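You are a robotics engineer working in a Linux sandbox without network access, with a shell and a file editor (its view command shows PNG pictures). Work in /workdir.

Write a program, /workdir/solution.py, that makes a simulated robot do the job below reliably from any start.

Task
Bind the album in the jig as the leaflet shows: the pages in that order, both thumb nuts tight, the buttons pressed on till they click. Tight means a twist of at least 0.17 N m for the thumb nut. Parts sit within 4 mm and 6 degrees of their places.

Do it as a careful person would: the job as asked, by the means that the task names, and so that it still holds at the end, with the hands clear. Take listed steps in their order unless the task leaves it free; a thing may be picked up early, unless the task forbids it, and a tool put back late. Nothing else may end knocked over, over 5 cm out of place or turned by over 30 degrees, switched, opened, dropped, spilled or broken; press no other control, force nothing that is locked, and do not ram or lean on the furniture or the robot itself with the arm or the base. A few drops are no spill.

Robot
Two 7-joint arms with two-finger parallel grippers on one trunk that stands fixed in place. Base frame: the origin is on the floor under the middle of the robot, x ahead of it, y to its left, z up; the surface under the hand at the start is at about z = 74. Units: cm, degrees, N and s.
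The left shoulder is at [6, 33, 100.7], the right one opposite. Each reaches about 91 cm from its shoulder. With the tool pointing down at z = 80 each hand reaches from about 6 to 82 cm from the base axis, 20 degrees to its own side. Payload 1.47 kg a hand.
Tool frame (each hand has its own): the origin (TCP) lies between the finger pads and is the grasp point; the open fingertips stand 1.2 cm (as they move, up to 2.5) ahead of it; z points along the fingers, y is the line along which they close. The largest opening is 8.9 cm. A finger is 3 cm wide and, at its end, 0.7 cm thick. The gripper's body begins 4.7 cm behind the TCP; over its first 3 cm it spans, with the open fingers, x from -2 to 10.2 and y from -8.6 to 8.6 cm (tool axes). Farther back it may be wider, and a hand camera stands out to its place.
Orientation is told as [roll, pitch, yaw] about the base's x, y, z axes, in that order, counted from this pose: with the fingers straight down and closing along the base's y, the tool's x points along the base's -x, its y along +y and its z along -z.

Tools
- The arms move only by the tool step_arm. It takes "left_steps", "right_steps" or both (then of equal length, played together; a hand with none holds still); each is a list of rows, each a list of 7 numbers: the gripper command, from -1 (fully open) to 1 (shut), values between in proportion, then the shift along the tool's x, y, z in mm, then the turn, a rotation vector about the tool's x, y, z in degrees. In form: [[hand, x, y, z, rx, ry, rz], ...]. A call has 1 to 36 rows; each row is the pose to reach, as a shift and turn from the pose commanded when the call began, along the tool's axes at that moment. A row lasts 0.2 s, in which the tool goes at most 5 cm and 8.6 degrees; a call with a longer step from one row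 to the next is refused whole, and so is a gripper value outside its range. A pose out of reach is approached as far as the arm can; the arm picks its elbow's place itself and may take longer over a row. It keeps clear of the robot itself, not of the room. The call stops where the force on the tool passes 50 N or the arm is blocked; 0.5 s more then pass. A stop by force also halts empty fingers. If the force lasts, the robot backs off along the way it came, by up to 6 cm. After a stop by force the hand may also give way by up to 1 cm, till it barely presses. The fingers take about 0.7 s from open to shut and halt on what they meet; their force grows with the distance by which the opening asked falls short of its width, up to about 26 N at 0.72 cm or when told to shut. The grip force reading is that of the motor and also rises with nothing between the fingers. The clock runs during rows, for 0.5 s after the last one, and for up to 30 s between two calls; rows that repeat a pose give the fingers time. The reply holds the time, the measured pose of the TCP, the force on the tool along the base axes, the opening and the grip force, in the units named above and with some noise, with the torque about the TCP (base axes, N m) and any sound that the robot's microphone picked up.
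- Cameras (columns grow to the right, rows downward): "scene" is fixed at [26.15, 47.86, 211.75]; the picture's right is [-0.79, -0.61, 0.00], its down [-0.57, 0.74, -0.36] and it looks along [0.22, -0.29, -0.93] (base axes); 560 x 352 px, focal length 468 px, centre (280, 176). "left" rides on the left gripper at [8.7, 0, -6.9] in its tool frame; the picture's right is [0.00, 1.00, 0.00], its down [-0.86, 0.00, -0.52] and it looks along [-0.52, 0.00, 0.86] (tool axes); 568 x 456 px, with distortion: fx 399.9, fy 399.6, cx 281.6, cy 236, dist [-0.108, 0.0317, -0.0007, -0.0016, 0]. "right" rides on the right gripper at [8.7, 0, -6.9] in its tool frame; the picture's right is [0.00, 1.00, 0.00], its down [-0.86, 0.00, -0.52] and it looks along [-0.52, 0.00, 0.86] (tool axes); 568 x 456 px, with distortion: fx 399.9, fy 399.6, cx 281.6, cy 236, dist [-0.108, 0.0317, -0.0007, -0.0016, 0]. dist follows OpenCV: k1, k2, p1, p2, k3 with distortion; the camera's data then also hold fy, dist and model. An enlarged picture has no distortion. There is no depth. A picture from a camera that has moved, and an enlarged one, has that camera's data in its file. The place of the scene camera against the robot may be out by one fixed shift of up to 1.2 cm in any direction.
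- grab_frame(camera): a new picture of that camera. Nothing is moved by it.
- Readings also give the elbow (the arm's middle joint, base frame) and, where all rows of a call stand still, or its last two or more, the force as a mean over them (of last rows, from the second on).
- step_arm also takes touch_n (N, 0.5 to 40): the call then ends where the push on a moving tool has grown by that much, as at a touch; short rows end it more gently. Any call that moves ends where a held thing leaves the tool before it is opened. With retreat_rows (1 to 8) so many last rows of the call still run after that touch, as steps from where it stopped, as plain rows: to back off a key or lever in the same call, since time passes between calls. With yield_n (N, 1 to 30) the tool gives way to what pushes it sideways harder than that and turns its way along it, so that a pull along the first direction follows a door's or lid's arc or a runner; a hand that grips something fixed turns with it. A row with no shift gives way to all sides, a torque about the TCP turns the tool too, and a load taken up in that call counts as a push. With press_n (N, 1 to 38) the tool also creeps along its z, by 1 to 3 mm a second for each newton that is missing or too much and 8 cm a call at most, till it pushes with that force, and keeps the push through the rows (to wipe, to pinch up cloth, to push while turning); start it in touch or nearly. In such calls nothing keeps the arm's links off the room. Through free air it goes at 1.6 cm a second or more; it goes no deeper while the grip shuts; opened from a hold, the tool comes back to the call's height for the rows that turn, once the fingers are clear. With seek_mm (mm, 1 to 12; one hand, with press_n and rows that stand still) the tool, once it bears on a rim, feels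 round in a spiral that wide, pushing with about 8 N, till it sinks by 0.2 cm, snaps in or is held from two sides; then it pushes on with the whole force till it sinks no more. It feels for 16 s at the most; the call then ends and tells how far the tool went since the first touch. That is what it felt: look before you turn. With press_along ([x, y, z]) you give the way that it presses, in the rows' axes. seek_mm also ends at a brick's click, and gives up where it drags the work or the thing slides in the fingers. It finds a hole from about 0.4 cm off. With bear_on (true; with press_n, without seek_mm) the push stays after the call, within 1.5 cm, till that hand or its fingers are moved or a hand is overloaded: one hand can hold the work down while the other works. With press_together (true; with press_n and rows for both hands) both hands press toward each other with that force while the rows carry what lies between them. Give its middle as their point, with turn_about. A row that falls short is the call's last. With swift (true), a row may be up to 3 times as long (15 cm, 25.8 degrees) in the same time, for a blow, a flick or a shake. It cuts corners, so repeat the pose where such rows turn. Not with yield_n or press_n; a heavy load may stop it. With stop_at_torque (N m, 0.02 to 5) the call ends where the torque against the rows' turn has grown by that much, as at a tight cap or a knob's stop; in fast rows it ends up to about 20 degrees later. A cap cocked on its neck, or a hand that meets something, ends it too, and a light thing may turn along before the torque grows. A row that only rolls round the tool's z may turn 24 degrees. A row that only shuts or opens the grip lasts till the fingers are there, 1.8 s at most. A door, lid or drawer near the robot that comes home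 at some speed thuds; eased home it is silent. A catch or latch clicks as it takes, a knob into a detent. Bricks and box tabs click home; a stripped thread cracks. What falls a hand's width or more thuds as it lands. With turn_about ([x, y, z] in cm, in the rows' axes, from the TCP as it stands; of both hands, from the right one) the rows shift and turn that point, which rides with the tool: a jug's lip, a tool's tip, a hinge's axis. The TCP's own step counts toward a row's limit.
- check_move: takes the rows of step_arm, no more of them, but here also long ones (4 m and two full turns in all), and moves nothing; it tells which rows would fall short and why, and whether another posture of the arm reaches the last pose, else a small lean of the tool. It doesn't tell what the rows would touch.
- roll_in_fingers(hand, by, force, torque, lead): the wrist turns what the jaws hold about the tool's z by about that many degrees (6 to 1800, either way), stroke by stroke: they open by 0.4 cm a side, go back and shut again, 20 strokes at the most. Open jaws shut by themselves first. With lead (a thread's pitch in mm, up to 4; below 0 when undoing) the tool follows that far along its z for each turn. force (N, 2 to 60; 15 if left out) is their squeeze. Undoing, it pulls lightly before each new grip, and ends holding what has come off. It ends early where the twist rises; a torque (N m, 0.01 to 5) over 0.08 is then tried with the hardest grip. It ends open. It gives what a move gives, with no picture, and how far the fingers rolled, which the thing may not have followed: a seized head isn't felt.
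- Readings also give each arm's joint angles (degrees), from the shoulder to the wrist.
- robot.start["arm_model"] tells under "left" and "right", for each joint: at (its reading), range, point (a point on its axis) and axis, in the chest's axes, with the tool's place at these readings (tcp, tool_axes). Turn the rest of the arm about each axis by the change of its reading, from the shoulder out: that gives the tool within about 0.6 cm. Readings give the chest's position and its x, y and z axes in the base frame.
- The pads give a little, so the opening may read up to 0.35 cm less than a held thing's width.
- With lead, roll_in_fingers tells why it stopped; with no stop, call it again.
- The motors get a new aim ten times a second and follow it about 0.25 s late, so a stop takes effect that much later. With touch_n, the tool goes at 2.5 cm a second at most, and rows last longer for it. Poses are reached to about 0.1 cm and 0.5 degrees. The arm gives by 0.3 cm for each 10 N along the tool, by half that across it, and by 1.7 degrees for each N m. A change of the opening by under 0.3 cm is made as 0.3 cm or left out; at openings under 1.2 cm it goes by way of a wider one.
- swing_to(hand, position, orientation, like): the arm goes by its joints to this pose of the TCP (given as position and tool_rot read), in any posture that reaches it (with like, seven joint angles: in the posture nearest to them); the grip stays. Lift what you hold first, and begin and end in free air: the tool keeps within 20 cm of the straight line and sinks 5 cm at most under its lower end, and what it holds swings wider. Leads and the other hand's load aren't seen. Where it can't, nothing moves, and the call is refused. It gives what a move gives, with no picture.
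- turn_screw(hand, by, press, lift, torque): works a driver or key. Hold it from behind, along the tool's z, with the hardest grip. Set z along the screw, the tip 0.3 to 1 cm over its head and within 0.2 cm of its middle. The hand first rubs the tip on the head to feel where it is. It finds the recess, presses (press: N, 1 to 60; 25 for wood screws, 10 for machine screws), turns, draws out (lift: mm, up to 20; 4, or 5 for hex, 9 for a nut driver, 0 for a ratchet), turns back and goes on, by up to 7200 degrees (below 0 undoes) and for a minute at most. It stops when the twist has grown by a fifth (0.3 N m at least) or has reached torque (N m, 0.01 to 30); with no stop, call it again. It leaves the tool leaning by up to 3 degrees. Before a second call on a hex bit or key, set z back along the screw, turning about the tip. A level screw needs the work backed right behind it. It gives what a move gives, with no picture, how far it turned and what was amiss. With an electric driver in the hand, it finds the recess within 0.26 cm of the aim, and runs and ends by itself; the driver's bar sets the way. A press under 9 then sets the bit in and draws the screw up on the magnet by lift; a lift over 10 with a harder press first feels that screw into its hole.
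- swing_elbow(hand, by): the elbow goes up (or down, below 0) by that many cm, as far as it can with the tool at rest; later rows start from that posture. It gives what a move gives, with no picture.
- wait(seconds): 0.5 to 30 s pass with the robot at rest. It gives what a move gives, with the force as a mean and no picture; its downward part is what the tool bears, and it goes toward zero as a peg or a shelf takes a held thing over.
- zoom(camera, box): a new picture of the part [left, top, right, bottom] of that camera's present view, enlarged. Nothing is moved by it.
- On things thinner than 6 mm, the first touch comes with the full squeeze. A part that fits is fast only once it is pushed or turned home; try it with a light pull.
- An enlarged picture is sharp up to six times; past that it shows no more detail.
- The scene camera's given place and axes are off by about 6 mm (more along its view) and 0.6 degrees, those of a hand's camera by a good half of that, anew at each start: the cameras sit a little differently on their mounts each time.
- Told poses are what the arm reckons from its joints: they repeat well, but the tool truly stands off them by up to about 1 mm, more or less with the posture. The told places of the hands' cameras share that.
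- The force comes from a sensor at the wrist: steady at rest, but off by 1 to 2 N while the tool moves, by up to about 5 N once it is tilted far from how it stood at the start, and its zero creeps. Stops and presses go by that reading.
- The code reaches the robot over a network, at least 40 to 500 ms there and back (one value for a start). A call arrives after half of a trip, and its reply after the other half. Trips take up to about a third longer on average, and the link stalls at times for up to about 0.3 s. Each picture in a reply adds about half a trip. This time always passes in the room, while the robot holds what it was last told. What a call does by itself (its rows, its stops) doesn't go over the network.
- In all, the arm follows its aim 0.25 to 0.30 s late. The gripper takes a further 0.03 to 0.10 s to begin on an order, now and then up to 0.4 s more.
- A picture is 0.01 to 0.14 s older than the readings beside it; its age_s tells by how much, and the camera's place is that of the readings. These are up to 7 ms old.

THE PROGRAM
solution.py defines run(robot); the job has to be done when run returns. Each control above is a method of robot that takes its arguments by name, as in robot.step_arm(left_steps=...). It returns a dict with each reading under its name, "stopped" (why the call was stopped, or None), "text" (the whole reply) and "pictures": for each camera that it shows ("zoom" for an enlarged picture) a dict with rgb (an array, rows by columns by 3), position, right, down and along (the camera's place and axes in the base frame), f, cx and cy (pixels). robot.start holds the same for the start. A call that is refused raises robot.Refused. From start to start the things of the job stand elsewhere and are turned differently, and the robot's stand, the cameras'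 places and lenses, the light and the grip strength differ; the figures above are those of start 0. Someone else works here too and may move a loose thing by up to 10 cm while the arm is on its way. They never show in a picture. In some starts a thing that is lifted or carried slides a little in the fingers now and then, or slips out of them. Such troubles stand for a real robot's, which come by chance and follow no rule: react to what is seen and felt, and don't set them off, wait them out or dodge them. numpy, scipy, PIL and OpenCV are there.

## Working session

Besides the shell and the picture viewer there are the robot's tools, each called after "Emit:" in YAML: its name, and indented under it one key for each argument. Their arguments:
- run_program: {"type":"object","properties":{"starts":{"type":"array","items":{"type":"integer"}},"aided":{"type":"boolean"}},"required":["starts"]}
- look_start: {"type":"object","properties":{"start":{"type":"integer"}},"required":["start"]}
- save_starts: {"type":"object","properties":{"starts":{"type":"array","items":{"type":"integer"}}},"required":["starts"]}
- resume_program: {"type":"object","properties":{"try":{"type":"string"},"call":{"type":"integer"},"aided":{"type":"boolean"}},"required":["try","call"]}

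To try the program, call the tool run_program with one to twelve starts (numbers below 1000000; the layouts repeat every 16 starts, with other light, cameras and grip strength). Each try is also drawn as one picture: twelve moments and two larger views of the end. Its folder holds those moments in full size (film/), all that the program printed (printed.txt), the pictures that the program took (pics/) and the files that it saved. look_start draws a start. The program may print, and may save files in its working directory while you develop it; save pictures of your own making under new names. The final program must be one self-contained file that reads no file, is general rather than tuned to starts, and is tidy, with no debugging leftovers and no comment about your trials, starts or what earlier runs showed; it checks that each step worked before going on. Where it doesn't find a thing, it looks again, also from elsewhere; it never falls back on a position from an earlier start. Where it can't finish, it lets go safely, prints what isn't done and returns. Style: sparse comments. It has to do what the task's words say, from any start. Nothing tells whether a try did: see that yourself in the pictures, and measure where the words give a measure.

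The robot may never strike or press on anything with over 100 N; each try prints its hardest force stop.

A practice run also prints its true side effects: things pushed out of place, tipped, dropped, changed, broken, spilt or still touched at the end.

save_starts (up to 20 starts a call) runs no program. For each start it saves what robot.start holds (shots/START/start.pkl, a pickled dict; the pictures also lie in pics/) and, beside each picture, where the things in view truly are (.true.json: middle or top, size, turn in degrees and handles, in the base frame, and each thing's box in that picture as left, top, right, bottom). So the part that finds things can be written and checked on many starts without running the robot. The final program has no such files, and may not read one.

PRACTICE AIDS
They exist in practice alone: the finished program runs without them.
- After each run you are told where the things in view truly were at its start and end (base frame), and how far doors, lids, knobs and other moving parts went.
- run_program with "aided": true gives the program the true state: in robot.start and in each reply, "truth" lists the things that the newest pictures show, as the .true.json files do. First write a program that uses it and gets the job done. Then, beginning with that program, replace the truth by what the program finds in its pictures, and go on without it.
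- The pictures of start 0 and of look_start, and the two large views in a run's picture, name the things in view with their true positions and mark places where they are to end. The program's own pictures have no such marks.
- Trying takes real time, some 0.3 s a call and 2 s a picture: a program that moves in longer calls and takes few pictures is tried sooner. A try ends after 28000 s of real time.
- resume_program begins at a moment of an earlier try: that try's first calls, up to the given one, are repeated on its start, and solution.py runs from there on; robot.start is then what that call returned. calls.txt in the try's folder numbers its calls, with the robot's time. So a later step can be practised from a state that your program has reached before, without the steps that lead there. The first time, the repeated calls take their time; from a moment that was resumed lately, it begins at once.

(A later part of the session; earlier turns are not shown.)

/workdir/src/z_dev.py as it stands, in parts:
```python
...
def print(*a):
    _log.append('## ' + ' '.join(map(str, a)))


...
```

View /workdir/tmp/a.png

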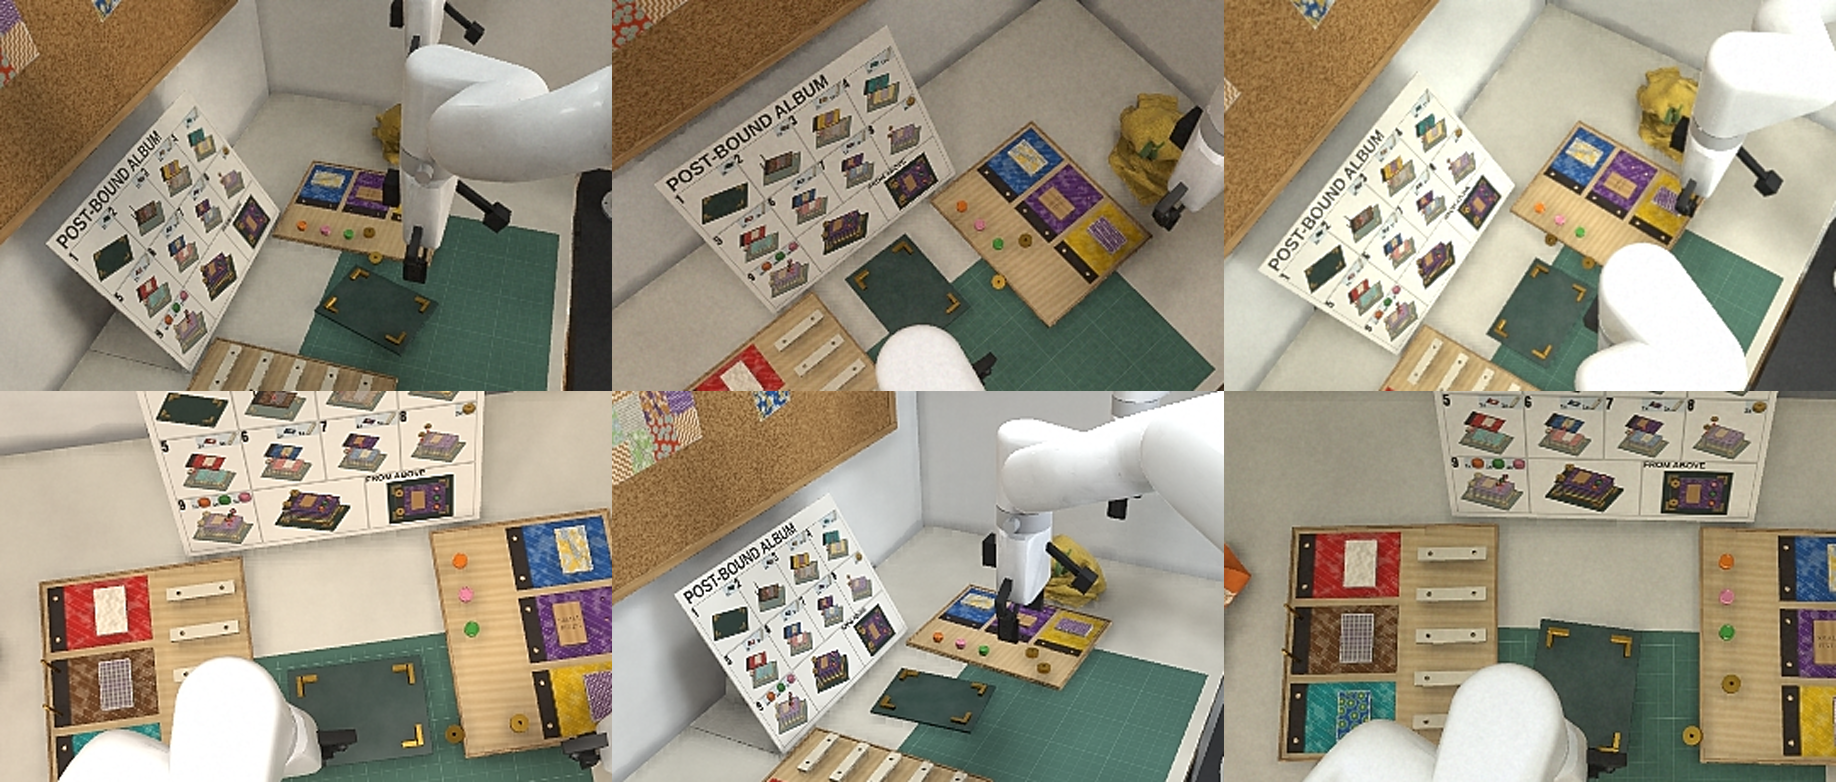

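Emit:
run_program:
  starts: [144,145,146,142,138,139,140,133,134,136,141,143]

```text
start 144: the program ran to its end; ended at 1221 s after 481 calls; force stops 0; side effects: none; picture: runs/035_start144/film.png
truly, at the start (base frame, cm): binding jig middle [63.3, 12.7, 74.7], turned -4.0 degrees; brown back cover middle [66.0, 47.2, 77.8], turned -90.0 degrees; spacer strip middle [54.4, 32.8, 75.5], turned 0.0 degrees; yellow album page middle [55.4, -17.8, 75.1], turned -90.0 degrees; spacer strip middle [60.2, 32.8, 75.5], turned 0.0 degrees; teal album page middle [55.4, 47.2, 75.1], turned -90.0 degrees; spacer strip middle [66.0, 32.8, 75.5], turned 0.0 degrees; red album page middle [76.6, 47.2, 75.1], turned -90.0 degrees; spacer strip middle [71.8, 32.8, 75.5], turned 0.0 degrees; blue album page middle [76.6, -17.8, 75.1], turned -90.0 degrees; spacer strip middle [77.6, 32.8, 75.5], turned 0.0 degrees; purple front cover middle [66.0, -17.8, 75.1], turned -90.0 degrees; thumb nut middle [55.3, -6.9, 75.2], turned -176.0 degrees; thumb nut middle [73.5, -7.2, 75.2], turned 88.0 degrees; pink snap button middle [72.0, -3.5, 75.6], turned 90.0 degrees; green snap button middle [67.0, -3.5, 75.6], turned 90.0 degrees
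truly, at the end (base frame, cm): binding jig middle [63.3, 12.7, 74.7], turned -4.0 degrees; brown back cover middle [63.3, 12.7, 78.0], turned -5.0 degrees; yellow album page middle [63.3, 12.7, 76.3], turned -5.0 degrees; teal album page middle [63.3, 12.8, 77.3], turned -5.0 degrees; purple front cover middle [63.3, 12.7, 80.2], turned -5.0 degrees; thumb nut middle [57.7, 16.2, 80.7], turned 154.0 degrees; thumb nut middle [57.1, 10.3, 80.7], turned -1.0 degrees; pink snap button middle [68.1, 15.3, 80.5], turned -4.0 degrees; green snap button middle [67.8, 12.3, 80.5], turned 25.0 degrees; orange snap button middle [67.5, 9.3, 80.5], turned -3.0 degrees; yellow t-shirt middle [62.3, -39.0, 77.2], its own corners (two of the hem, then the upper outer ends) [[54.4, -39.5, 74.1], [61.6, -38.7, 74.1], [67.3, -48.9, 74.1], [56.8, -31.4, 74.1]], the middle of its top edge [70.7, -41.3, 74.5], 21% lying open; spacer tray middle [66.0, 41.0, 74.6], turned -90.0 degrees; album tray middle [66.0, -12.9, 74.6], turned -90.0 degrees; orange napkin middle [64.4, 70.0, 76.6], its own corners [[62.0, 76.9, 75.8], [49.6, 65.6, 74.0], [74.3, 65.0, 79.3], [73.2, 72.8, 74.0]], 29% lying open

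start 145: the program ran to its end; ended at 1014 s after 401 calls; force stops 0; side effects: none; picture: runs/035_start145/film.png
truly, at the start (base frame, cm): binding jig middle [58.6, 0.8, 74.7], turned -5.0 degrees; brown back cover middle [66.0, 37.2, 77.8], turned -90.0 degrees; spacer strip middle [54.4, 22.8, 75.5], turned 0.0 degrees; yellow album page middle [54.3, -28.7, 75.1], turned -87.0 degrees; spacer strip middle [60.2, 22.8, 75.5], turned 0.0 degrees; teal album page middle [55.4, 37.2, 75.1], turned -90.0 degrees; spacer strip middle [66.0, 22.8, 75.5], turned 0.0 degrees; red album page middle [76.6, 37.2, 75.1], turned -90.0 degrees; spacer strip middle [71.8, 22.8, 75.5], turned 0.0 degrees; blue album page middle [75.5, -27.7, 75.1], turned -87.0 degrees; spacer strip middle [77.6, 22.8, 75.5], turned 0.0 degrees; purple front cover middle [64.9, -28.2, 75.1], turned -87.0 degrees; thumb nut middle [56.3, -17.5, 75.2], turned -176.0 degrees; thumb nut middle [61.3, -16.8, 75.2], turned 47.0 degrees; pink snap button middle [70.2, -13.6, 75.6], turned 93.0 degrees; green snap button middle [65.2, -13.9, 75.6], turned 93.0 degrees
truly, at the end (base frame, cm): binding jig middle [58.6, 0.8, 74.7], turned -5.0 degrees; brown back cover middle [58.5, 0.8, 78.0], turned -5.0 degrees; spacer strip middle [52.6, 1.3, 78.4], turned -5.0 degrees; yellow album page middle [58.5, 0.8, 76.3], turned -5.0 degrees; spacer strip middle [52.6, 1.3, 79.3], turned -5.0 degrees; teal album page middle [58.5, 0.7, 77.3], turned -5.0 degrees; spacer strip middle [52.6, 1.3, 77.4], turned -5.0 degrees; red album page middle [58.5, 0.9, 78.2], turned -5.0 degrees; spacer strip middle [52.6, 1.3, 76.5], turned -5.0 degrees; blue album page middle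 [58.5, 0.8, 79.2], turned -5.0 degrees; spacer strip middle [52.6, 1.3, 75.5], turned -5.0 degrees; purple front cover middle [58.5, 0.8, 80.2], turned -5.0 degrees; thumb nut middle [52.9, 4.3, 80.7], turned 150.0 degrees; yellow t-shirt middle [62.3, -49.0, 77.2], its own corners (two of the hem, then the upper outer ends) [[54.4, -49.5, 74.1], [61.6, -48.7, 74.1], [67.3, -58.9, 74.1], [56.8, -41.4, 74.1]], the middle of its top edge [70.7, -51.3, 74.5], 21% lying open; spacer tray middle [66.0, 31.0, 74.6], turned -90.0 degrees; album tray middle [64.7, -23.4, 74.6], turned -87.0 degrees

start 146: the program ran to its end; ended at 962 s after 403 calls; force stops 0; side effects: none; picture: runs/035_start146/film.png
truly, at the start (base frame, cm): binding jig middle [57.2, -0.8, 74.7], turned -87.0 degrees; brown back cover middle [66.0, 32.2, 77.8], turned -90.0 degrees; spacer strip middle [54.4, 17.8, 75.5], turned 0.0 degrees; yellow album page middle [54.4, -34.1, 75.1], turned -92.0 degrees; spacer strip middle [60.2, 17.8, 75.5], turned 0.0 degrees; teal album page middle [55.4, 32.2, 75.1], turned -90.0 degrees; spacer strip middle [66.0, 17.8, 75.5], turned 0.0 degrees; red album page middle [76.6, 32.2, 75.1], turned -90.0 degrees; spacer strip middle [71.8, 17.8, 75.5], turned 0.0 degrees; blue album page middle [75.6, -34.8, 75.1], turned -92.0 degrees; spacer strip middle [77.6, 17.8, 75.5], turned 0.0 degrees; purple front cover middle [65.0, -34.4, 75.1], turned -92.0 degrees; thumb nut middle [54.2, -14.2, 74.6], turned -144.0 degrees; thumb nut middle [71.6, -13.8, 74.6], turned 178.0 degrees; pink snap button middle [71.5, -20.3, 75.6], turned 88.0 degrees; green snap button middle [66.5, -20.2, 75.6], turned 88.0 degrees
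truly, at the end (base frame, cm): binding jig middle [57.2, -0.8, 74.7], turned -87.0 degrees; brown back cover middle [57.3, -0.7, 78.0], turned -87.0 degrees; spacer strip middle [57.0, 5.1, 78.4], turned 93.0 degrees; yellow album page middle [57.3, -0.7, 76.3], turned -87.0 degrees; spacer strip middle [57.0, 5.1, 79.3], turned 93.0 degrees; teal album page middle [57.3, -0.8, 77.3], turned -87.0 degrees; spacer strip middle [57.0, 5.1, 77.4], turned 93.0 degrees; red album page middle [57.3, -0.8, 78.2], turned -87.0 degrees; spacer strip middle [57.0, 5.1, 76.5], turned 93.0 degrees; blue album page middle [57.3, -0.8, 79.2], turned -87.0 degrees; spacer strip middle [56.9, 5.1, 75.5], turned 93.0 degrees; purple front cover middle [57.3, -0.8, 80.2], turned -87.0 degrees; thumb nut middle [59.9, 5.3, 80.7], turned 135.0 degrees; yellow t-shirt middle [62.3, -54.0, 77.2], its own corners (two of the hem, then the upper outer ends) [[54.4, -54.5, 74.1], [61.6, -53.7, 74.1], [67.3, -63.9, 74.1], [56.8, -46.4, 74.1]], the middle of its top edge [70.7, -56.3, 74.5], 21% lying open; album tray middle [65.0, -29.4, 74.6], turned -92.0 degrees; orange napkin middle [64.4, 55.0, 76.6], its own corners [[62.0, 61.9, 75.8], [49.6, 50.6, 74.0], [74.3, 50.0, 79.3], [73.3, 57.8, 74.0]], 29% lying open

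start 142: the program ran to its end; ended at 1099 s after 403 calls; force stops 0; side effects: none; picture: runs/035_start142/film.png
truly, at the start (base frame, cm): binding jig middle [58.8, 5.6, 74.7], turned 174.0 degrees; brown back cover middle [65.1, 37.7, 77.8], turned -88.0 degrees; spacer strip middle [54.1, 22.9, 75.5], turned 2.0 degrees; yellow album page middle [55.4, -27.8, 75.1], turned -90.0 degrees; spacer strip middle [59.9, 23.1, 75.5], turned 2.0 degrees; teal album page middle [54.5, 37.3, 75.1], turned -88.0 degrees; spacer strip middle [65.7, 23.4, 75.5], turned 2.0 degrees; red album page middle [75.7, 38.2, 75.1], turned -88.0 degrees; spacer strip middle [71.5, 23.6, 75.5], turned 2.0 degrees; blue album page middle [76.6, -27.8, 75.1], turned -90.0 degrees; spacer strip middle [77.3, 23.9, 75.5], turned 2.0 degrees; purple front cover middle [66.0, -27.8, 75.1], turned -90.0 degrees; thumb nut middle [60.0, -14.0, 75.2], turned -14.0 degrees; thumb nut middle [53.0, -9.1, 74.9], turned 36.0 degrees; pink snap button middle [72.0, -13.5, 75.6], turned 90.0 degrees; green snap button middle [67.0, -13.5, 75.6], turned 90.0 degrees
truly, at the end (base frame, cm): binding jig middle [58.8, 5.6, 74.7], turned 174.0 degrees; brown back cover middle [58.7, 5.6, 78.0], turned -7.0 degrees; spacer strip middle [52.9, 6.3, 79.3], turned -7.0 degrees; yellow album page middle [58.8, 5.5, 76.4], turned -7.0 degrees; spacer strip middle [52.9, 6.2, 78.4], turned -7.0 degrees; teal album page middle [58.7, 5.6, 77.3], turned -7.0 degrees; spacer strip middle [52.8, 6.3, 77.4], turned -7.0 degrees; red album page middle [58.7, 5.6, 78.2], turned -7.0 degrees; spacer strip middle [52.9, 6.3, 75.5], turned -7.0 degrees; blue album page middle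 [58.8, 5.6, 79.2], turned -7.0 degrees; spacer strip middle [52.9, 6.3, 76.5], turned -7.0 degrees; purple front cover middle [58.7, 5.6, 80.2], turned -7.0 degrees; thumb nut middle [52.5, 3.3, 80.7], turned -64.0 degrees; thumb nut middle [53.2, 9.2, 80.7], turned -105.0 degrees; pink snap button middle [63.6, 8.0, 80.5], turned 155.0 degrees; green snap button middle [63.2, 5.1, 80.5], turned 156.0 degrees

start 138: the program ran to its end; ended at 1546 s after 544 calls; force stops 0; side effects: none; picture: runs/035_start138/film.png
truly, at the start (base frame, cm): binding jig middle [52.9, 3.3, 74.7], turned 89.0 degrees; brown back cover middle [61.0, 37.2, 77.8], turned -90.0 degrees; spacer strip middle [49.4, 22.8, 75.5], turned 0.0 degrees; yellow album page middle [50.4, -27.8, 75.1], turned -90.0 degrees; spacer strip middle [55.2, 22.8, 75.5], turned 0.0 degrees; teal album page middle [50.4, 37.2, 75.1], turned -90.0 degrees; spacer strip middle [61.0, 22.8, 75.5], turned 0.0 degrees; red album page middle [71.6, 37.2, 75.1], turned -90.0 degrees; spacer strip middle [66.8, 22.8, 75.5], turned 0.0 degrees; blue album page middle [71.6, -27.8, 75.1], turned -90.0 degrees; spacer strip middle [72.6, 22.8, 75.5], turned 0.0 degrees; purple front cover middle [61.0, -27.8, 75.1], turned -90.0 degrees; thumb nut middle [48.2, -17.7, 75.2], turned -11.0 degrees; thumb nut middle [48.0, -9.1, 74.9], turned -111.0 degrees; pink snap button middle [67.0, -13.5, 75.6], turned 90.0 degrees; green snap button middle [62.0, -13.5, 75.6], turned 90.0 degrees
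truly, at the end (base frame, cm): binding jig middle [52.9, 3.3, 74.7], turned 89.0 degrees; brown back cover middle [52.9, 3.2, 78.0], turned 89.0 degrees; yellow album page middle [52.9, 3.2, 76.3], turned 89.0 degrees; teal album page middle [53.0, 3.2, 77.3], turned 88.0 degrees; blue album page middle [52.9, 3.2, 79.2], turned 88.0 degrees; purple front cover middle [52.9, 3.2, 80.2], turned 88.0 degrees; thumb nut middle [55.8, -2.7, 80.7], turned -55.0 degrees; thumb nut middle [49.8, -2.6, 80.7], turned -154.0 degrees; pink snap button middle [50.1, 7.8, 80.5], turned -66.0 degrees; green snap button middle [53.1, 7.7, 80.5], turned 70.0 degrees; orange snap button middle [56.0, 7.6, 80.5], turned 71.0 degrees; yellow t-shirt middle [57.3, -49.0, 77.2], its own corners (two of the hem, then the upper outer ends) [[49.4, -49.5, 74.1], [56.6, -48.7, 74.1], [62.3, -58.9, 74.1], [51.8, -41.4, 74.1]], the middle of its top edge [65.7, -51.3, 74.5], 21% lying open; spacer tray middle [61.0, 31.0, 74.6], turned -90.0 degrees; album tray middle [61.0, -23.0, 74.6], turned -90.0 degrees; orange napkin middle [59.4, 60.0, 76.6], its own corners [[57.0, 66.9, 75.8], [44.6, 55.6, 74.0], [69.3, 55.0, 79.3], [68.2, 62.8, 74.0]], 29% lying open
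The yellow page slipped out of the fingers and is taken anew.
The red page slipped out of the fingers and is taken anew.
The blue page slipped out of the fingers and is taken anew.
The purple front cover slipped out of the fingers and is taken anew.
The thumb nut slipped out of the fingers and is taken anew.

start 139: the program ran to its end; ended at 1065 s after 415 calls; force stops 0; side effects: none; picture: runs/035_start139/film.png
truly, at the start (base frame, cm): binding jig middle [51.9, 7.7, 74.7], turned -18.0 degrees; brown back cover middle [61.0, 42.2, 77.8], turned -90.0 degrees; spacer strip middle [49.4, 27.8, 75.5], turned 0.0 degrees; yellow album page middle [50.4, -22.8, 75.1], turned -90.0 degrees; spacer strip middle [55.2, 27.8, 75.5], turned 0.0 degrees; teal album page middle [50.4, 42.2, 75.1], turned -90.0 degrees; spacer strip middle [61.0, 27.8, 75.5], turned 0.0 degrees; red album page middle [71.6, 42.2, 75.1], turned -90.0 degrees; spacer strip middle [66.8, 27.8, 75.5], turned 0.0 degrees; blue album page middle [71.6, -22.8, 75.1], turned -90.0 degrees; spacer strip middle [72.6, 27.8, 75.5], turned 0.0 degrees; purple front cover middle [61.0, -22.8, 75.1], turned -90.0 degrees; thumb nut middle [58.2, -10.2, 75.2], turned 69.0 degrees; thumb nut middle [55.2, -4.0, 74.9], turned 12.0 degrees; pink snap button middle [67.0, -8.5, 75.6], turned 90.0 degrees; green snap button middle [62.0, -8.5, 75.6], turned 90.0 degrees
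truly, at the end (base frame, cm): binding jig middle [51.9, 7.7, 74.7], turned -18.0 degrees; brown back cover middle [51.9, 7.8, 78.0], turned -18.0 degrees; yellow album page middle [51.9, 7.8, 76.3], turned -18.0 degrees; teal album page middle [51.9, 7.7, 77.3], turned -18.0 degrees; red album page middle [51.9, 7.8, 78.2], turned -18.0 degrees; blue album page middle [51.9, 7.8, 79.2], turned -18.0 degrees; purple front cover middle [51.9, 7.8, 80.2], turned -18.0 degrees; thumb nut middle [45.3, 6.7, 80.7], turned 40.0 degrees; thumb nut middle [47.2, 12.4, 80.7], turned -106.0 degrees; pink snap button middle [57.1, 9.3, 80.5], turned 147.0 degrees; green snap button middle [56.2, 6.4, 80.5], turned 133.0 degrees; orange snap button middle [55.2, 3.6, 80.5], turned 147.0 degrees; yellow t-shirt middle [57.3, -44.1, 77.2], its own corners (two of the hem, then the upper outer ends) [[49.4, -44.5, 74.1], [56.6, -43.7, 74.1], [62.2, -53.9, 74.1], [51.8, -36.4, 74.1]], the middle of its top edge [65.7, -46.4, 74.5], 21% lying open; spacer tray middle [61.0, 36.0, 74.6], turned -90.0 degrees; album tray middle [61.0, -18.0, 74.6], turned -90.0 degrees; orange napkin middle [59.5, 65.0, 76.6], its own corners [[57.0, 71.9, 75.8], [44.6, 60.6, 74.0], [69.4, 59.9, 79.3], [68.3, 67.8, 74.0]], 29% lying open
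The red page slipped out of the fingers and is taken anew.
The red page slipped out of the fingers and is taken anew.
The thumb nut slipped out of the fingers and is taken anew.

start 140: the program ran to its end; ended at 1288 s after 470 calls; force stops 0; side effects: none; picture: runs/035_start140/film.png
truly, at the start (base frame, cm): binding jig middle [66.0, 9.5, 74.7], turned -1.0 degrees; brown back cover middle [61.0, 42.2, 77.8], turned -90.0 degrees; spacer strip middle [49.4, 27.8, 75.5], turned 0.0 degrees; yellow album page middle [50.4, -22.8, 75.1], turned -90.0 degrees; spacer strip middle [55.2, 27.8, 75.5], turned 0.0 degrees; teal album page middle [50.4, 42.2, 75.1], turned -90.0 degrees; spacer strip middle [61.0, 27.8, 75.5], turned 0.0 degrees; red album page middle [71.6, 42.2, 75.1], turned -90.0 degrees; spacer strip middle [66.8, 27.8, 75.5], turned 0.0 degrees; blue album page middle [71.6, -22.8, 75.1], turned -90.0 degrees; spacer strip middle [72.6, 27.8, 75.5], turned 0.0 degrees; purple front cover middle [61.0, -22.8, 75.1], turned -90.0 degrees; thumb nut middle [59.3, -12.7, 75.2], turned 30.0 degrees; thumb nut middle [56.7, -4.0, 74.9], turned 172.0 degrees; pink snap button middle [67.0, -8.5, 75.6], turned 90.0 degrees; green snap button middle [62.0, -8.5, 75.6], turned 90.0 degrees
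truly, at the end (base frame, cm): binding jig middle [66.0, 9.5, 74.7], turned -1.0 degrees; brown back cover middle [66.0, 9.5, 78.0], turned -1.0 degrees; teal album page middle [66.0, 9.5, 77.3], turned -2.0 degrees; red album page middle [66.0, 9.5, 78.2], turned -2.0 degrees; purple front cover middle [66.0, 9.5, 80.2], turned -1.0 degrees; thumb nut middle [60.0, 6.7, 80.7], turned -21.0 degrees; thumb nut middle [60.2, 12.7, 80.7], turned -6.0 degrees; pink snap button middle [70.6, 12.4, 80.5], turned 13.0 degrees; green snap button middle [70.5, 9.4, 80.5], turned 29.0 degrees; orange snap button middle [70.4, 6.4, 80.5], turned 13.0 degrees; yellow t-shirt middle [57.3, -44.0, 77.2], its own corners (two of the hem, then the upper outer ends) [[49.4, -44.5, 74.1], [56.6, -43.7, 74.1], [62.3, -53.9, 74.1], [51.8, -36.4, 74.1]], the middle of its top edge [65.7, -46.3, 74.5], 21% lying open; spacer tray middle [61.0, 36.0, 74.6], turned -90.0 degrees; album tray middle [61.0, -18.0, 74.6], turned -90.0 degrees; orange napkin middle [59.4, 65.0, 76.6], its own corners [[57.0, 71.9, 75.8], [44.6, 60.6, 74.0], [69.3, 60.0, 79.3], [68.2, 67.8, 74.0]], 29% lying open

start 133: the program ran to its end; ended at 1083 s after 403 calls; force stops 0; side effects: none; picture: runs/035_start133/film.png
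truly, at the start (base frame, cm): binding jig middle [59.0, 3.5, 74.7], turned -90.0 degrees; brown back cover middle [61.0, 37.2, 77.8], turned -90.0 degrees; spacer strip middle [49.4, 22.8, 75.5], turned 0.0 degrees; yellow album page middle [48.2, -28.1, 75.1], turned -93.0 degrees; spacer strip middle [55.2, 22.8, 75.5], turned 0.0 degrees; teal album page middle [50.4, 37.2, 75.1], turned -90.0 degrees; spacer strip middle [61.0, 22.8, 75.5], turned 0.0 degrees; red album page middle [71.6, 37.2, 75.1], turned -90.0 degrees; spacer strip middle [66.8, 22.8, 75.5], turned 0.0 degrees; blue album page middle [69.4, -29.3, 75.1], turned -93.0 degrees; spacer strip middle [72.6, 22.8, 75.5], turned 0.0 degrees; purple front cover middle [58.8, -28.7, 75.1], turned -93.0 degrees; thumb nut middle [65.1, -10.4, 74.9], turned 148.0 degrees; thumb nut middle [55.9, -9.8, 74.9], turned -81.0 degrees; pink snap button middle [65.6, -14.8, 75.6], turned 87.0 degrees; green snap button middle [60.6, -14.5, 75.6], turned 87.0 degrees
truly, at the end (base frame, cm): binding jig middle [59.0, 3.5, 74.7], turned -90.0 degrees; brown back cover middle [59.1, 3.6, 78.0], turned -90.0 degrees; spacer strip middle [59.1, 9.4, 79.3], turned -90.0 degrees; yellow album page middle [59.1, 3.6, 76.3], turned -90.0 degrees; spacer strip middle [59.1, 9.4, 78.4], turned 90.0 degrees; teal album page middle [59.1, 3.6, 77.3], turned -90.0 degrees; spacer strip middle [59.1, 9.5, 77.4], turned 90.0 degrees; red album page middle [59.1, 3.5, 78.2], turned -90.0 degrees; spacer strip middle [59.0, 9.5, 75.5], turned 90.0 degrees; blue album page middle [59.1, 3.5, 79.2], turned -90.0 degrees; spacer strip middle [59.1, 9.5, 76.5], turned 90.0 degrees; purple front cover middle [59.2, 3.5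, 80.2], turned -90.0 degrees; thumb nut middle [56.1, 9.5, 80.7], turned -29.0 degrees; thumb nut middle [62.1, 9.5, 80.7], turned 112.0 degrees; pink snap button middle [62.2, -0.9, 80.5], turned 72.0 degrees; green snap button middle [59.2, -1.0, 80.5], turned 73.0 degrees

start 134: the program ran to its end; ended at 1195 s after 446 calls; force stops 0; side effects: none; picture: runs/035_start134/film.png
truly, at the start (base frame, cm): binding jig middle [64.6, 9.0, 74.7], turned 167.0 degrees; brown back cover middle [61.0, 42.2, 77.8], turned -90.0 degrees; spacer strip middle [49.4, 27.8, 75.5], turned 0.0 degrees; yellow album page middle [50.4, -22.8, 75.1], turned -90.0 degrees; spacer strip middle [55.2, 27.8, 75.5], turned 0.0 degrees; teal album page middle [50.4, 42.2, 75.1], turned -90.0 degrees; spacer strip middle [61.0, 27.8, 75.5], turned 0.0 degrees; red album page middle [71.6, 42.2, 75.1], turned -90.0 degrees; spacer strip middle [66.8, 27.8, 75.5], turned 0.0 degrees; blue album page middle [71.6, -22.8, 75.1], turned -90.0 degrees; spacer strip middle [72.6, 27.8, 75.5], turned 0.0 degrees; purple front cover middle [61.0, -22.8, 75.1], turned -90.0 degrees; thumb nut middle [55.1, -12.8, 75.2], turned 167.0 degrees; thumb nut middle [50.1, -4.0, 74.9], turned -155.0 degrees; pink snap button middle [67.0, -8.5, 75.6], turned 90.0 degrees; green snap button middle [62.0, -8.5, 75.6], turned 90.0 degrees
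truly, at the end (base frame, cm): binding jig middle [64.6, 9.0, 74.7], turned 167.0 degrees; brown back cover middle [64.5, 9.1, 78.0], turned -13.0 degrees; yellow album page middle [64.5, 9.1, 76.3], turned -13.0 degrees; teal album page middle [64.5, 9.1, 77.3], turned -13.0 degrees; red album page middle [64.5, 9.1, 78.2], turned -13.0 degrees; blue album page middle [64.5, 9.2, 79.2], turned -13.0 degrees; purple front cover middle [64.5, 9.1, 80.2], turned -13.0 degrees; thumb nut middle [58.1, 7.5, 80.7], turned 135.0 degrees; thumb nut middle [59.4, 13.3, 80.7], turned -122.0 degrees; pink snap button middle [69.5, 11.0, 80.5], turned 0.0 degrees; green snap button middle [68.8, 8.1, 80.5], turned 17.0 degrees; orange snap button middle [68.2, 5.2, 80.5], turned 4.0 degrees; yellow t-shirt middle [57.3, -44.0, 77.2], its own corners (two of the hem, then the upper outer ends) [[49.4, -44.5, 74.1], [56.6, -43.7, 74.1], [62.3, -53.9, 74.1], [51.8, -36.4, 74.1]], the middle of its top edge [65.7, -46.3, 74.5], 21% lying open; spacer tray middle [61.0, 36.0, 74.6], turned -90.0 degrees; album tray middle [61.0, -18.0, 74.6], turned -90.0 degrees; orange napkin middle [59.4, 65.0, 76.6], its own corners [[57.0, 71.9, 75.8], [44.6, 60.6, 74.0], [69.3, 60.0, 79.3], [68.2, 67.8, 74.0]], 29% lying open

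start 136: the program ran to its end; ended at 1109 s after 432 calls; force stops 0; side effects: none; picture: runs/035_start136/film.png
truly, at the start (base frame, cm): binding jig middle [52.3, 7.1, 74.7], turned 150.0 degrees; brown back cover middle [61.0, 42.2, 77.8], turned -90.0 degrees; spacer strip middle [49.4, 27.8, 75.5], turned 0.0 degrees; yellow album page middle [50.4, -22.8, 75.1], turned -90.0 degrees; spacer strip middle [55.2, 27.8, 75.5], turned 0.0 degrees; teal album page middle [50.4, 42.2, 75.1], turned -90.0 degrees; spacer strip middle [61.0, 27.8, 75.5], turned 0.0 degrees; red album page middle [71.6, 42.2, 75.1], turned -90.0 degrees; spacer strip middle [66.8, 27.8, 75.5], turned 0.0 degrees; blue album page middle [71.6, -22.8, 75.1], turned -90.0 degrees; spacer strip middle [72.6, 27.8, 75.5], turned 0.0 degrees; purple front cover middle [61.0, -22.8, 75.1], turned -90.0 degrees; thumb nut middle [49.5, -8.5, 75.2], turned 90.0 degrees; thumb nut middle [53.8, -9.5, 75.2], turned 84.0 degrees; pink snap button middle [67.0, -8.5, 75.6], turned 90.0 degrees; green snap button middle [62.0, -8.5, 75.6], turned 90.0 degrees
truly, at the end (base frame, cm): binding jig middle [52.3, 7.1, 74.7], turned 150.0 degrees; brown back cover middle [52.3, 7.2, 78.0], turned -30.0 degrees; spacer strip middle [47.2, 10.2, 79.3], turned 150.0 degrees; yellow album page middle [52.3, 7.2, 76.3], turned -30.0 degrees; spacer strip middle [47.2, 10.2, 78.4], turned 150.0 degrees; teal album page middle [52.2, 7.3, 77.3], turned -30.0 degrees; spacer strip middle [47.2, 10.2, 77.4], turned 150.0 degrees; red album page middle [52.3, 7.2, 78.2], turned -30.0 degrees; spacer strip middle [47.2, 10.2, 75.5], turned 150.0 degrees; blue album page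 middle [52.2, 7.2, 79.2], turned -30.0 degrees; spacer strip middle [47.2, 10.2, 76.5], turned 150.0 degrees; purple front cover middle [52.3, 7.3, 80.2], turned -30.0 degrees; thumb nut middle [48.7, 12.8, 80.7], turned 54.0 degrees; thumb nut middle [45.7, 7.6, 80.7], turned 64.0 degrees; pink snap button middle [57.7, 7.6, 80.5], turned 133.0 degrees; green snap button middle [56.2, 5.0, 80.5], turned 120.0 degrees

start 141: the program ran to its end; ended at 1199 s after 470 calls; force stops 0; side effects: none; picture: runs/035_start141/film.png
truly, at the start (base frame, cm): binding jig middle [62.7, 11.9, 74.7], turned -172.0 degrees; brown back cover middle [61.0, 42.2, 77.8], turned -90.0 degrees; spacer strip middle [49.4, 27.8, 75.5], turned 0.0 degrees; yellow album page middle [50.4, -22.8, 75.1], turned -90.0 degrees; spacer strip middle [55.2, 27.8, 75.5], turned 0.0 degrees; teal album page middle [50.4, 42.2, 75.1], turned -90.0 degrees; spacer strip middle [61.0, 27.8, 75.5], turned 0.0 degrees; red album page middle [71.6, 42.2, 75.1], turned -90.0 degrees; spacer strip middle [66.8, 27.8, 75.5], turned 0.0 degrees; blue album page middle [71.6, -22.8, 75.1], turned -90.0 degrees; spacer strip middle [72.6, 27.8, 75.5], turned 0.0 degrees; purple front cover middle [61.0, -22.8, 75.1], turned -90.0 degrees; thumb nut middle [64.2, -4.0, 74.9], turned -68.0 degrees; thumb nut middle [52.4, -3.9, 74.9], turned -140.0 degrees; pink snap button middle [67.0, -8.5, 75.6], turned 90.0 degrees; green snap button middle [62.0, -8.5, 75.6], turned 90.0 degrees
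truly, at the end (base frame, cm): binding jig middle [62.7, 11.9, 74.7], turned -172.0 degrees; brown back cover middle [62.6, 12.0, 78.0], turned 8.0 degrees; yellow album page middle [62.6, 12.0, 76.3], turned 9.0 degrees; teal album page middle [62.6, 12.1, 77.3], turned 8.0 degrees; red album page middle [62.6, 12.0, 78.2], turned 8.0 degrees; blue album page middle [62.6, 12.0, 79.2], turned 9.0 degrees; purple front cover middle [62.6, 12.0, 80.2], turned 8.0 degrees; thumb nut middle [57.2, 8.2, 80.7], turned -22.0 degrees; thumb nut middle [56.3, 14.1, 80.7], turned -103.0 degrees; pink snap button middle [66.6, 15.6, 80.5], turned 15.0 degrees; green snap button middle [67.0, 12.7, 80.5], turned 37.0 degrees; orange snap button middle [67.5, 9.7, 80.5], turned 22.0 degrees; yellow t-shirt middle [57.3, -44.0, 77.2], its own corners (two of the hem, then the upper outer ends) [[49.4, -44.5, 74.1], [56.6, -43.7, 74.1], [62.3, -53.9, 74.1], [51.8, -36.4, 74.1]], the middle of its top edge [65.7, -46.3, 74.5], 21% lying open; spacer tray middle [61.0, 36.0, 74.6], turned -90.0 degrees; album tray middle [61.0, -18.0, 74.6], turned -90.0 degrees; orange napkin middle [59.4, 65.0, 76.6], its own corners [[57.0, 71.9, 75.8], [44.6, 60.6, 74.0], [69.3, 60.0, 79.3], [68.2, 67.8, 74.0]], 29% lying open

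start 143: the program ran to its end; ended at 1081 s after 400 calls; force stops 0; side effects: none; picture: runs/035_start143/film.png
truly, at the start (base frame, cm): binding jig middle [54.5, 9.0, 74.7], turned -77.0 degrees; brown back cover middle [61.0, 42.2, 77.8], turned -90.0 degrees; spacer strip middle [49.4, 27.8, 75.5], turned 0.0 degrees; yellow album page middle [49.1, -22.8, 75.1], turned -93.0 degrees; spacer strip middle [55.2, 27.8, 75.5], turned 0.0 degrees; teal album page middle [50.4, 42.2, 75.1], turned -90.0 degrees; spacer strip middle [61.0, 27.8, 75.5], turned 0.0 degrees; red album page middle [71.6, 42.2, 75.1], turned -90.0 degrees; spacer strip middle [66.8, 27.8, 75.5], turned 0.0 degrees; blue album page middle [70.3, -23.7, 75.1], turned -93.0 degrees; spacer strip middle [72.6, 27.8, 75.5], turned 0.0 degrees; purple front cover middle [59.7, -23.3, 75.1], turned -93.0 degrees; thumb nut middle [50.2, -7.9, 75.2], turned 59.0 degrees; thumb nut middle [59.4, -4.4, 74.9], turned 151.0 degrees; pink snap button middle [66.3, -9.2, 75.6], turned 87.0 degrees; green snap button middle [61.3, -9.0, 75.6], turned 87.0 degrees
truly, at the end (base frame, cm): binding jig middle [54.5, 9.0, 74.7], turned -78.0 degrees; brown back cover middle [54.6, 9.0, 78.0], turned -78.0 degrees; spacer strip middle [53.4, 14.7, 79.3], turned 102.0 degrees; yellow album page middle [54.6, 9.0, 76.3], turned -77.0 degrees; spacer strip middle [53.3, 14.7, 77.4], turned 103.0 degrees; teal album page middle [54.7, 9.0, 77.3], turned -77.0 degrees; spacer strip middle [53.4, 14.8, 78.4], turned 103.0 degrees; red album page middle [54.6, 9.0, 78.2], turned -77.0 degrees; spacer strip middle [53.3, 14.7, 75.5], turned 103.0 degrees; blue album page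 middle [54.6, 9.0, 79.2], turned -77.0 degrees; spacer strip middle [53.4, 14.7, 76.5], turned 103.0 degrees; purple front cover middle [54.7, 9.0, 80.2], turned -78.0 degrees; thumb nut middle [56.2, 15.4, 80.7], turned 22.0 degrees; thumb nut middle [50.4, 14.1, 80.7], turned 8.0 degrees; pink snap button middle [58.6, 5.2, 80.5], turned 80.0 degrees; green snap button middle [55.6, 4.6, 80.5], turned 70.0 degrees
The yellow page slipped out of the fingers and is taken anew.
The pink button slipped out of the fingers and is taken anew.
```

```bash
cd /workdir; cp solution.py tmp/final_035.py; rm -rf src_old8; cp -r src src_old8; ls runs/035_start145 runs/035_start145/film; ls runs/035_start145/pics | tail -5; tail -22 runs/035_start145/calls.txt | cut -c1-220; python3 -c "
import cv2;print(cv2.imread('runs/035_start145/film.png').shape)"
```

```text
runs/035_start145:
calls.txt
film
film.png
pics
printed.txt
solution.py

runs/035_start145/film:
00_0s.png
01_26s.png
02_88s.png
03_117s.png
04_149s.png
05_185s.png
06_262s.png
07_327s.png
08_407s.png
09_505s.png
10_879s.png
11_1014s.png
433_right.png
435_right.json
435_right.png
440_right.json
440_right.png
380 978.4 s step_arm
381 980.2 s step_arm
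382 981.2 s swing_elbow
383 983.0 s swing_to
384 984.5 s step_arm
385 984.7 s grab_frame
386 987.8 s step_arm
387 988.0 s grab_frame
388 991.7 s step_arm
389 992.8 s step_arm
390 993.9 s step_arm
391 996.8 s step_arm
392 997.0 s grab_frame
393 1000.5 s step_arm
394 1002.6 s step_arm
395 1005.2 s step_arm
396 1007.2 s step_arm
397 1008.4 s step_arm
398 1009.5 s step_arm
399 1010.5 s swing_elbow
400 1012.9 s swing_to
401 1014.2 s step_arm
(1000, 1280, 3)
```

View /workdir/runs/035_start145/film.png

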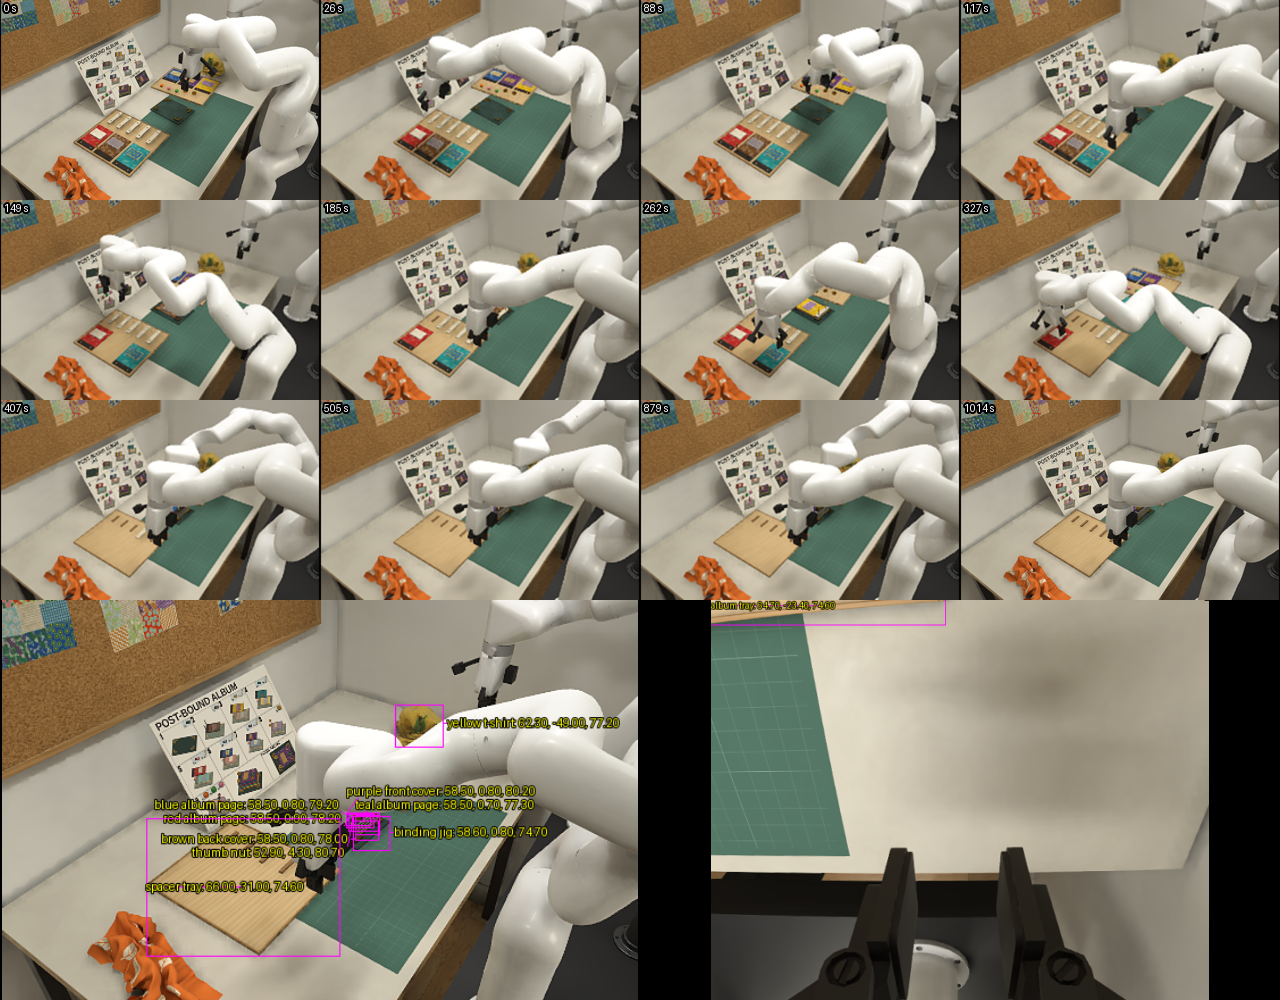

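```bash
cd /workdir; python3 - <<'E'
import cv2,glob,numpy as np
A,B=[],[]
for r in sorted(glob.glob('runs/035_*')):
    p=sorted(glob.glob(r+'/pics/*.png'))[-1]
    im=cv2.resize(cv2.imread(p),None,fx=.8,fy=.8,interpolation=cv2.INTER_AREA); cv2.putText(im,r[9:],(4,18),0,.6,(0,255,255),2); A.append(im)
    im=cv2.imread(sorted(glob.glob(r+'/film/*.png'))[-1]); im=cv2.resize(im[40:330,100:520],None,fx=1.1,fy=1.1); cv2.putText(im,r[9:],(4,18),0,.6,(0,255,255),2); B.append(im)
for L,n in((A,'a'),(B,'b')): cv2.imwrite(f'tmp/{n}.png',np.vstack([np.hstack(L[i:i+4]) for i in(0,4,8)]))
E
```

```text
(no output)
```

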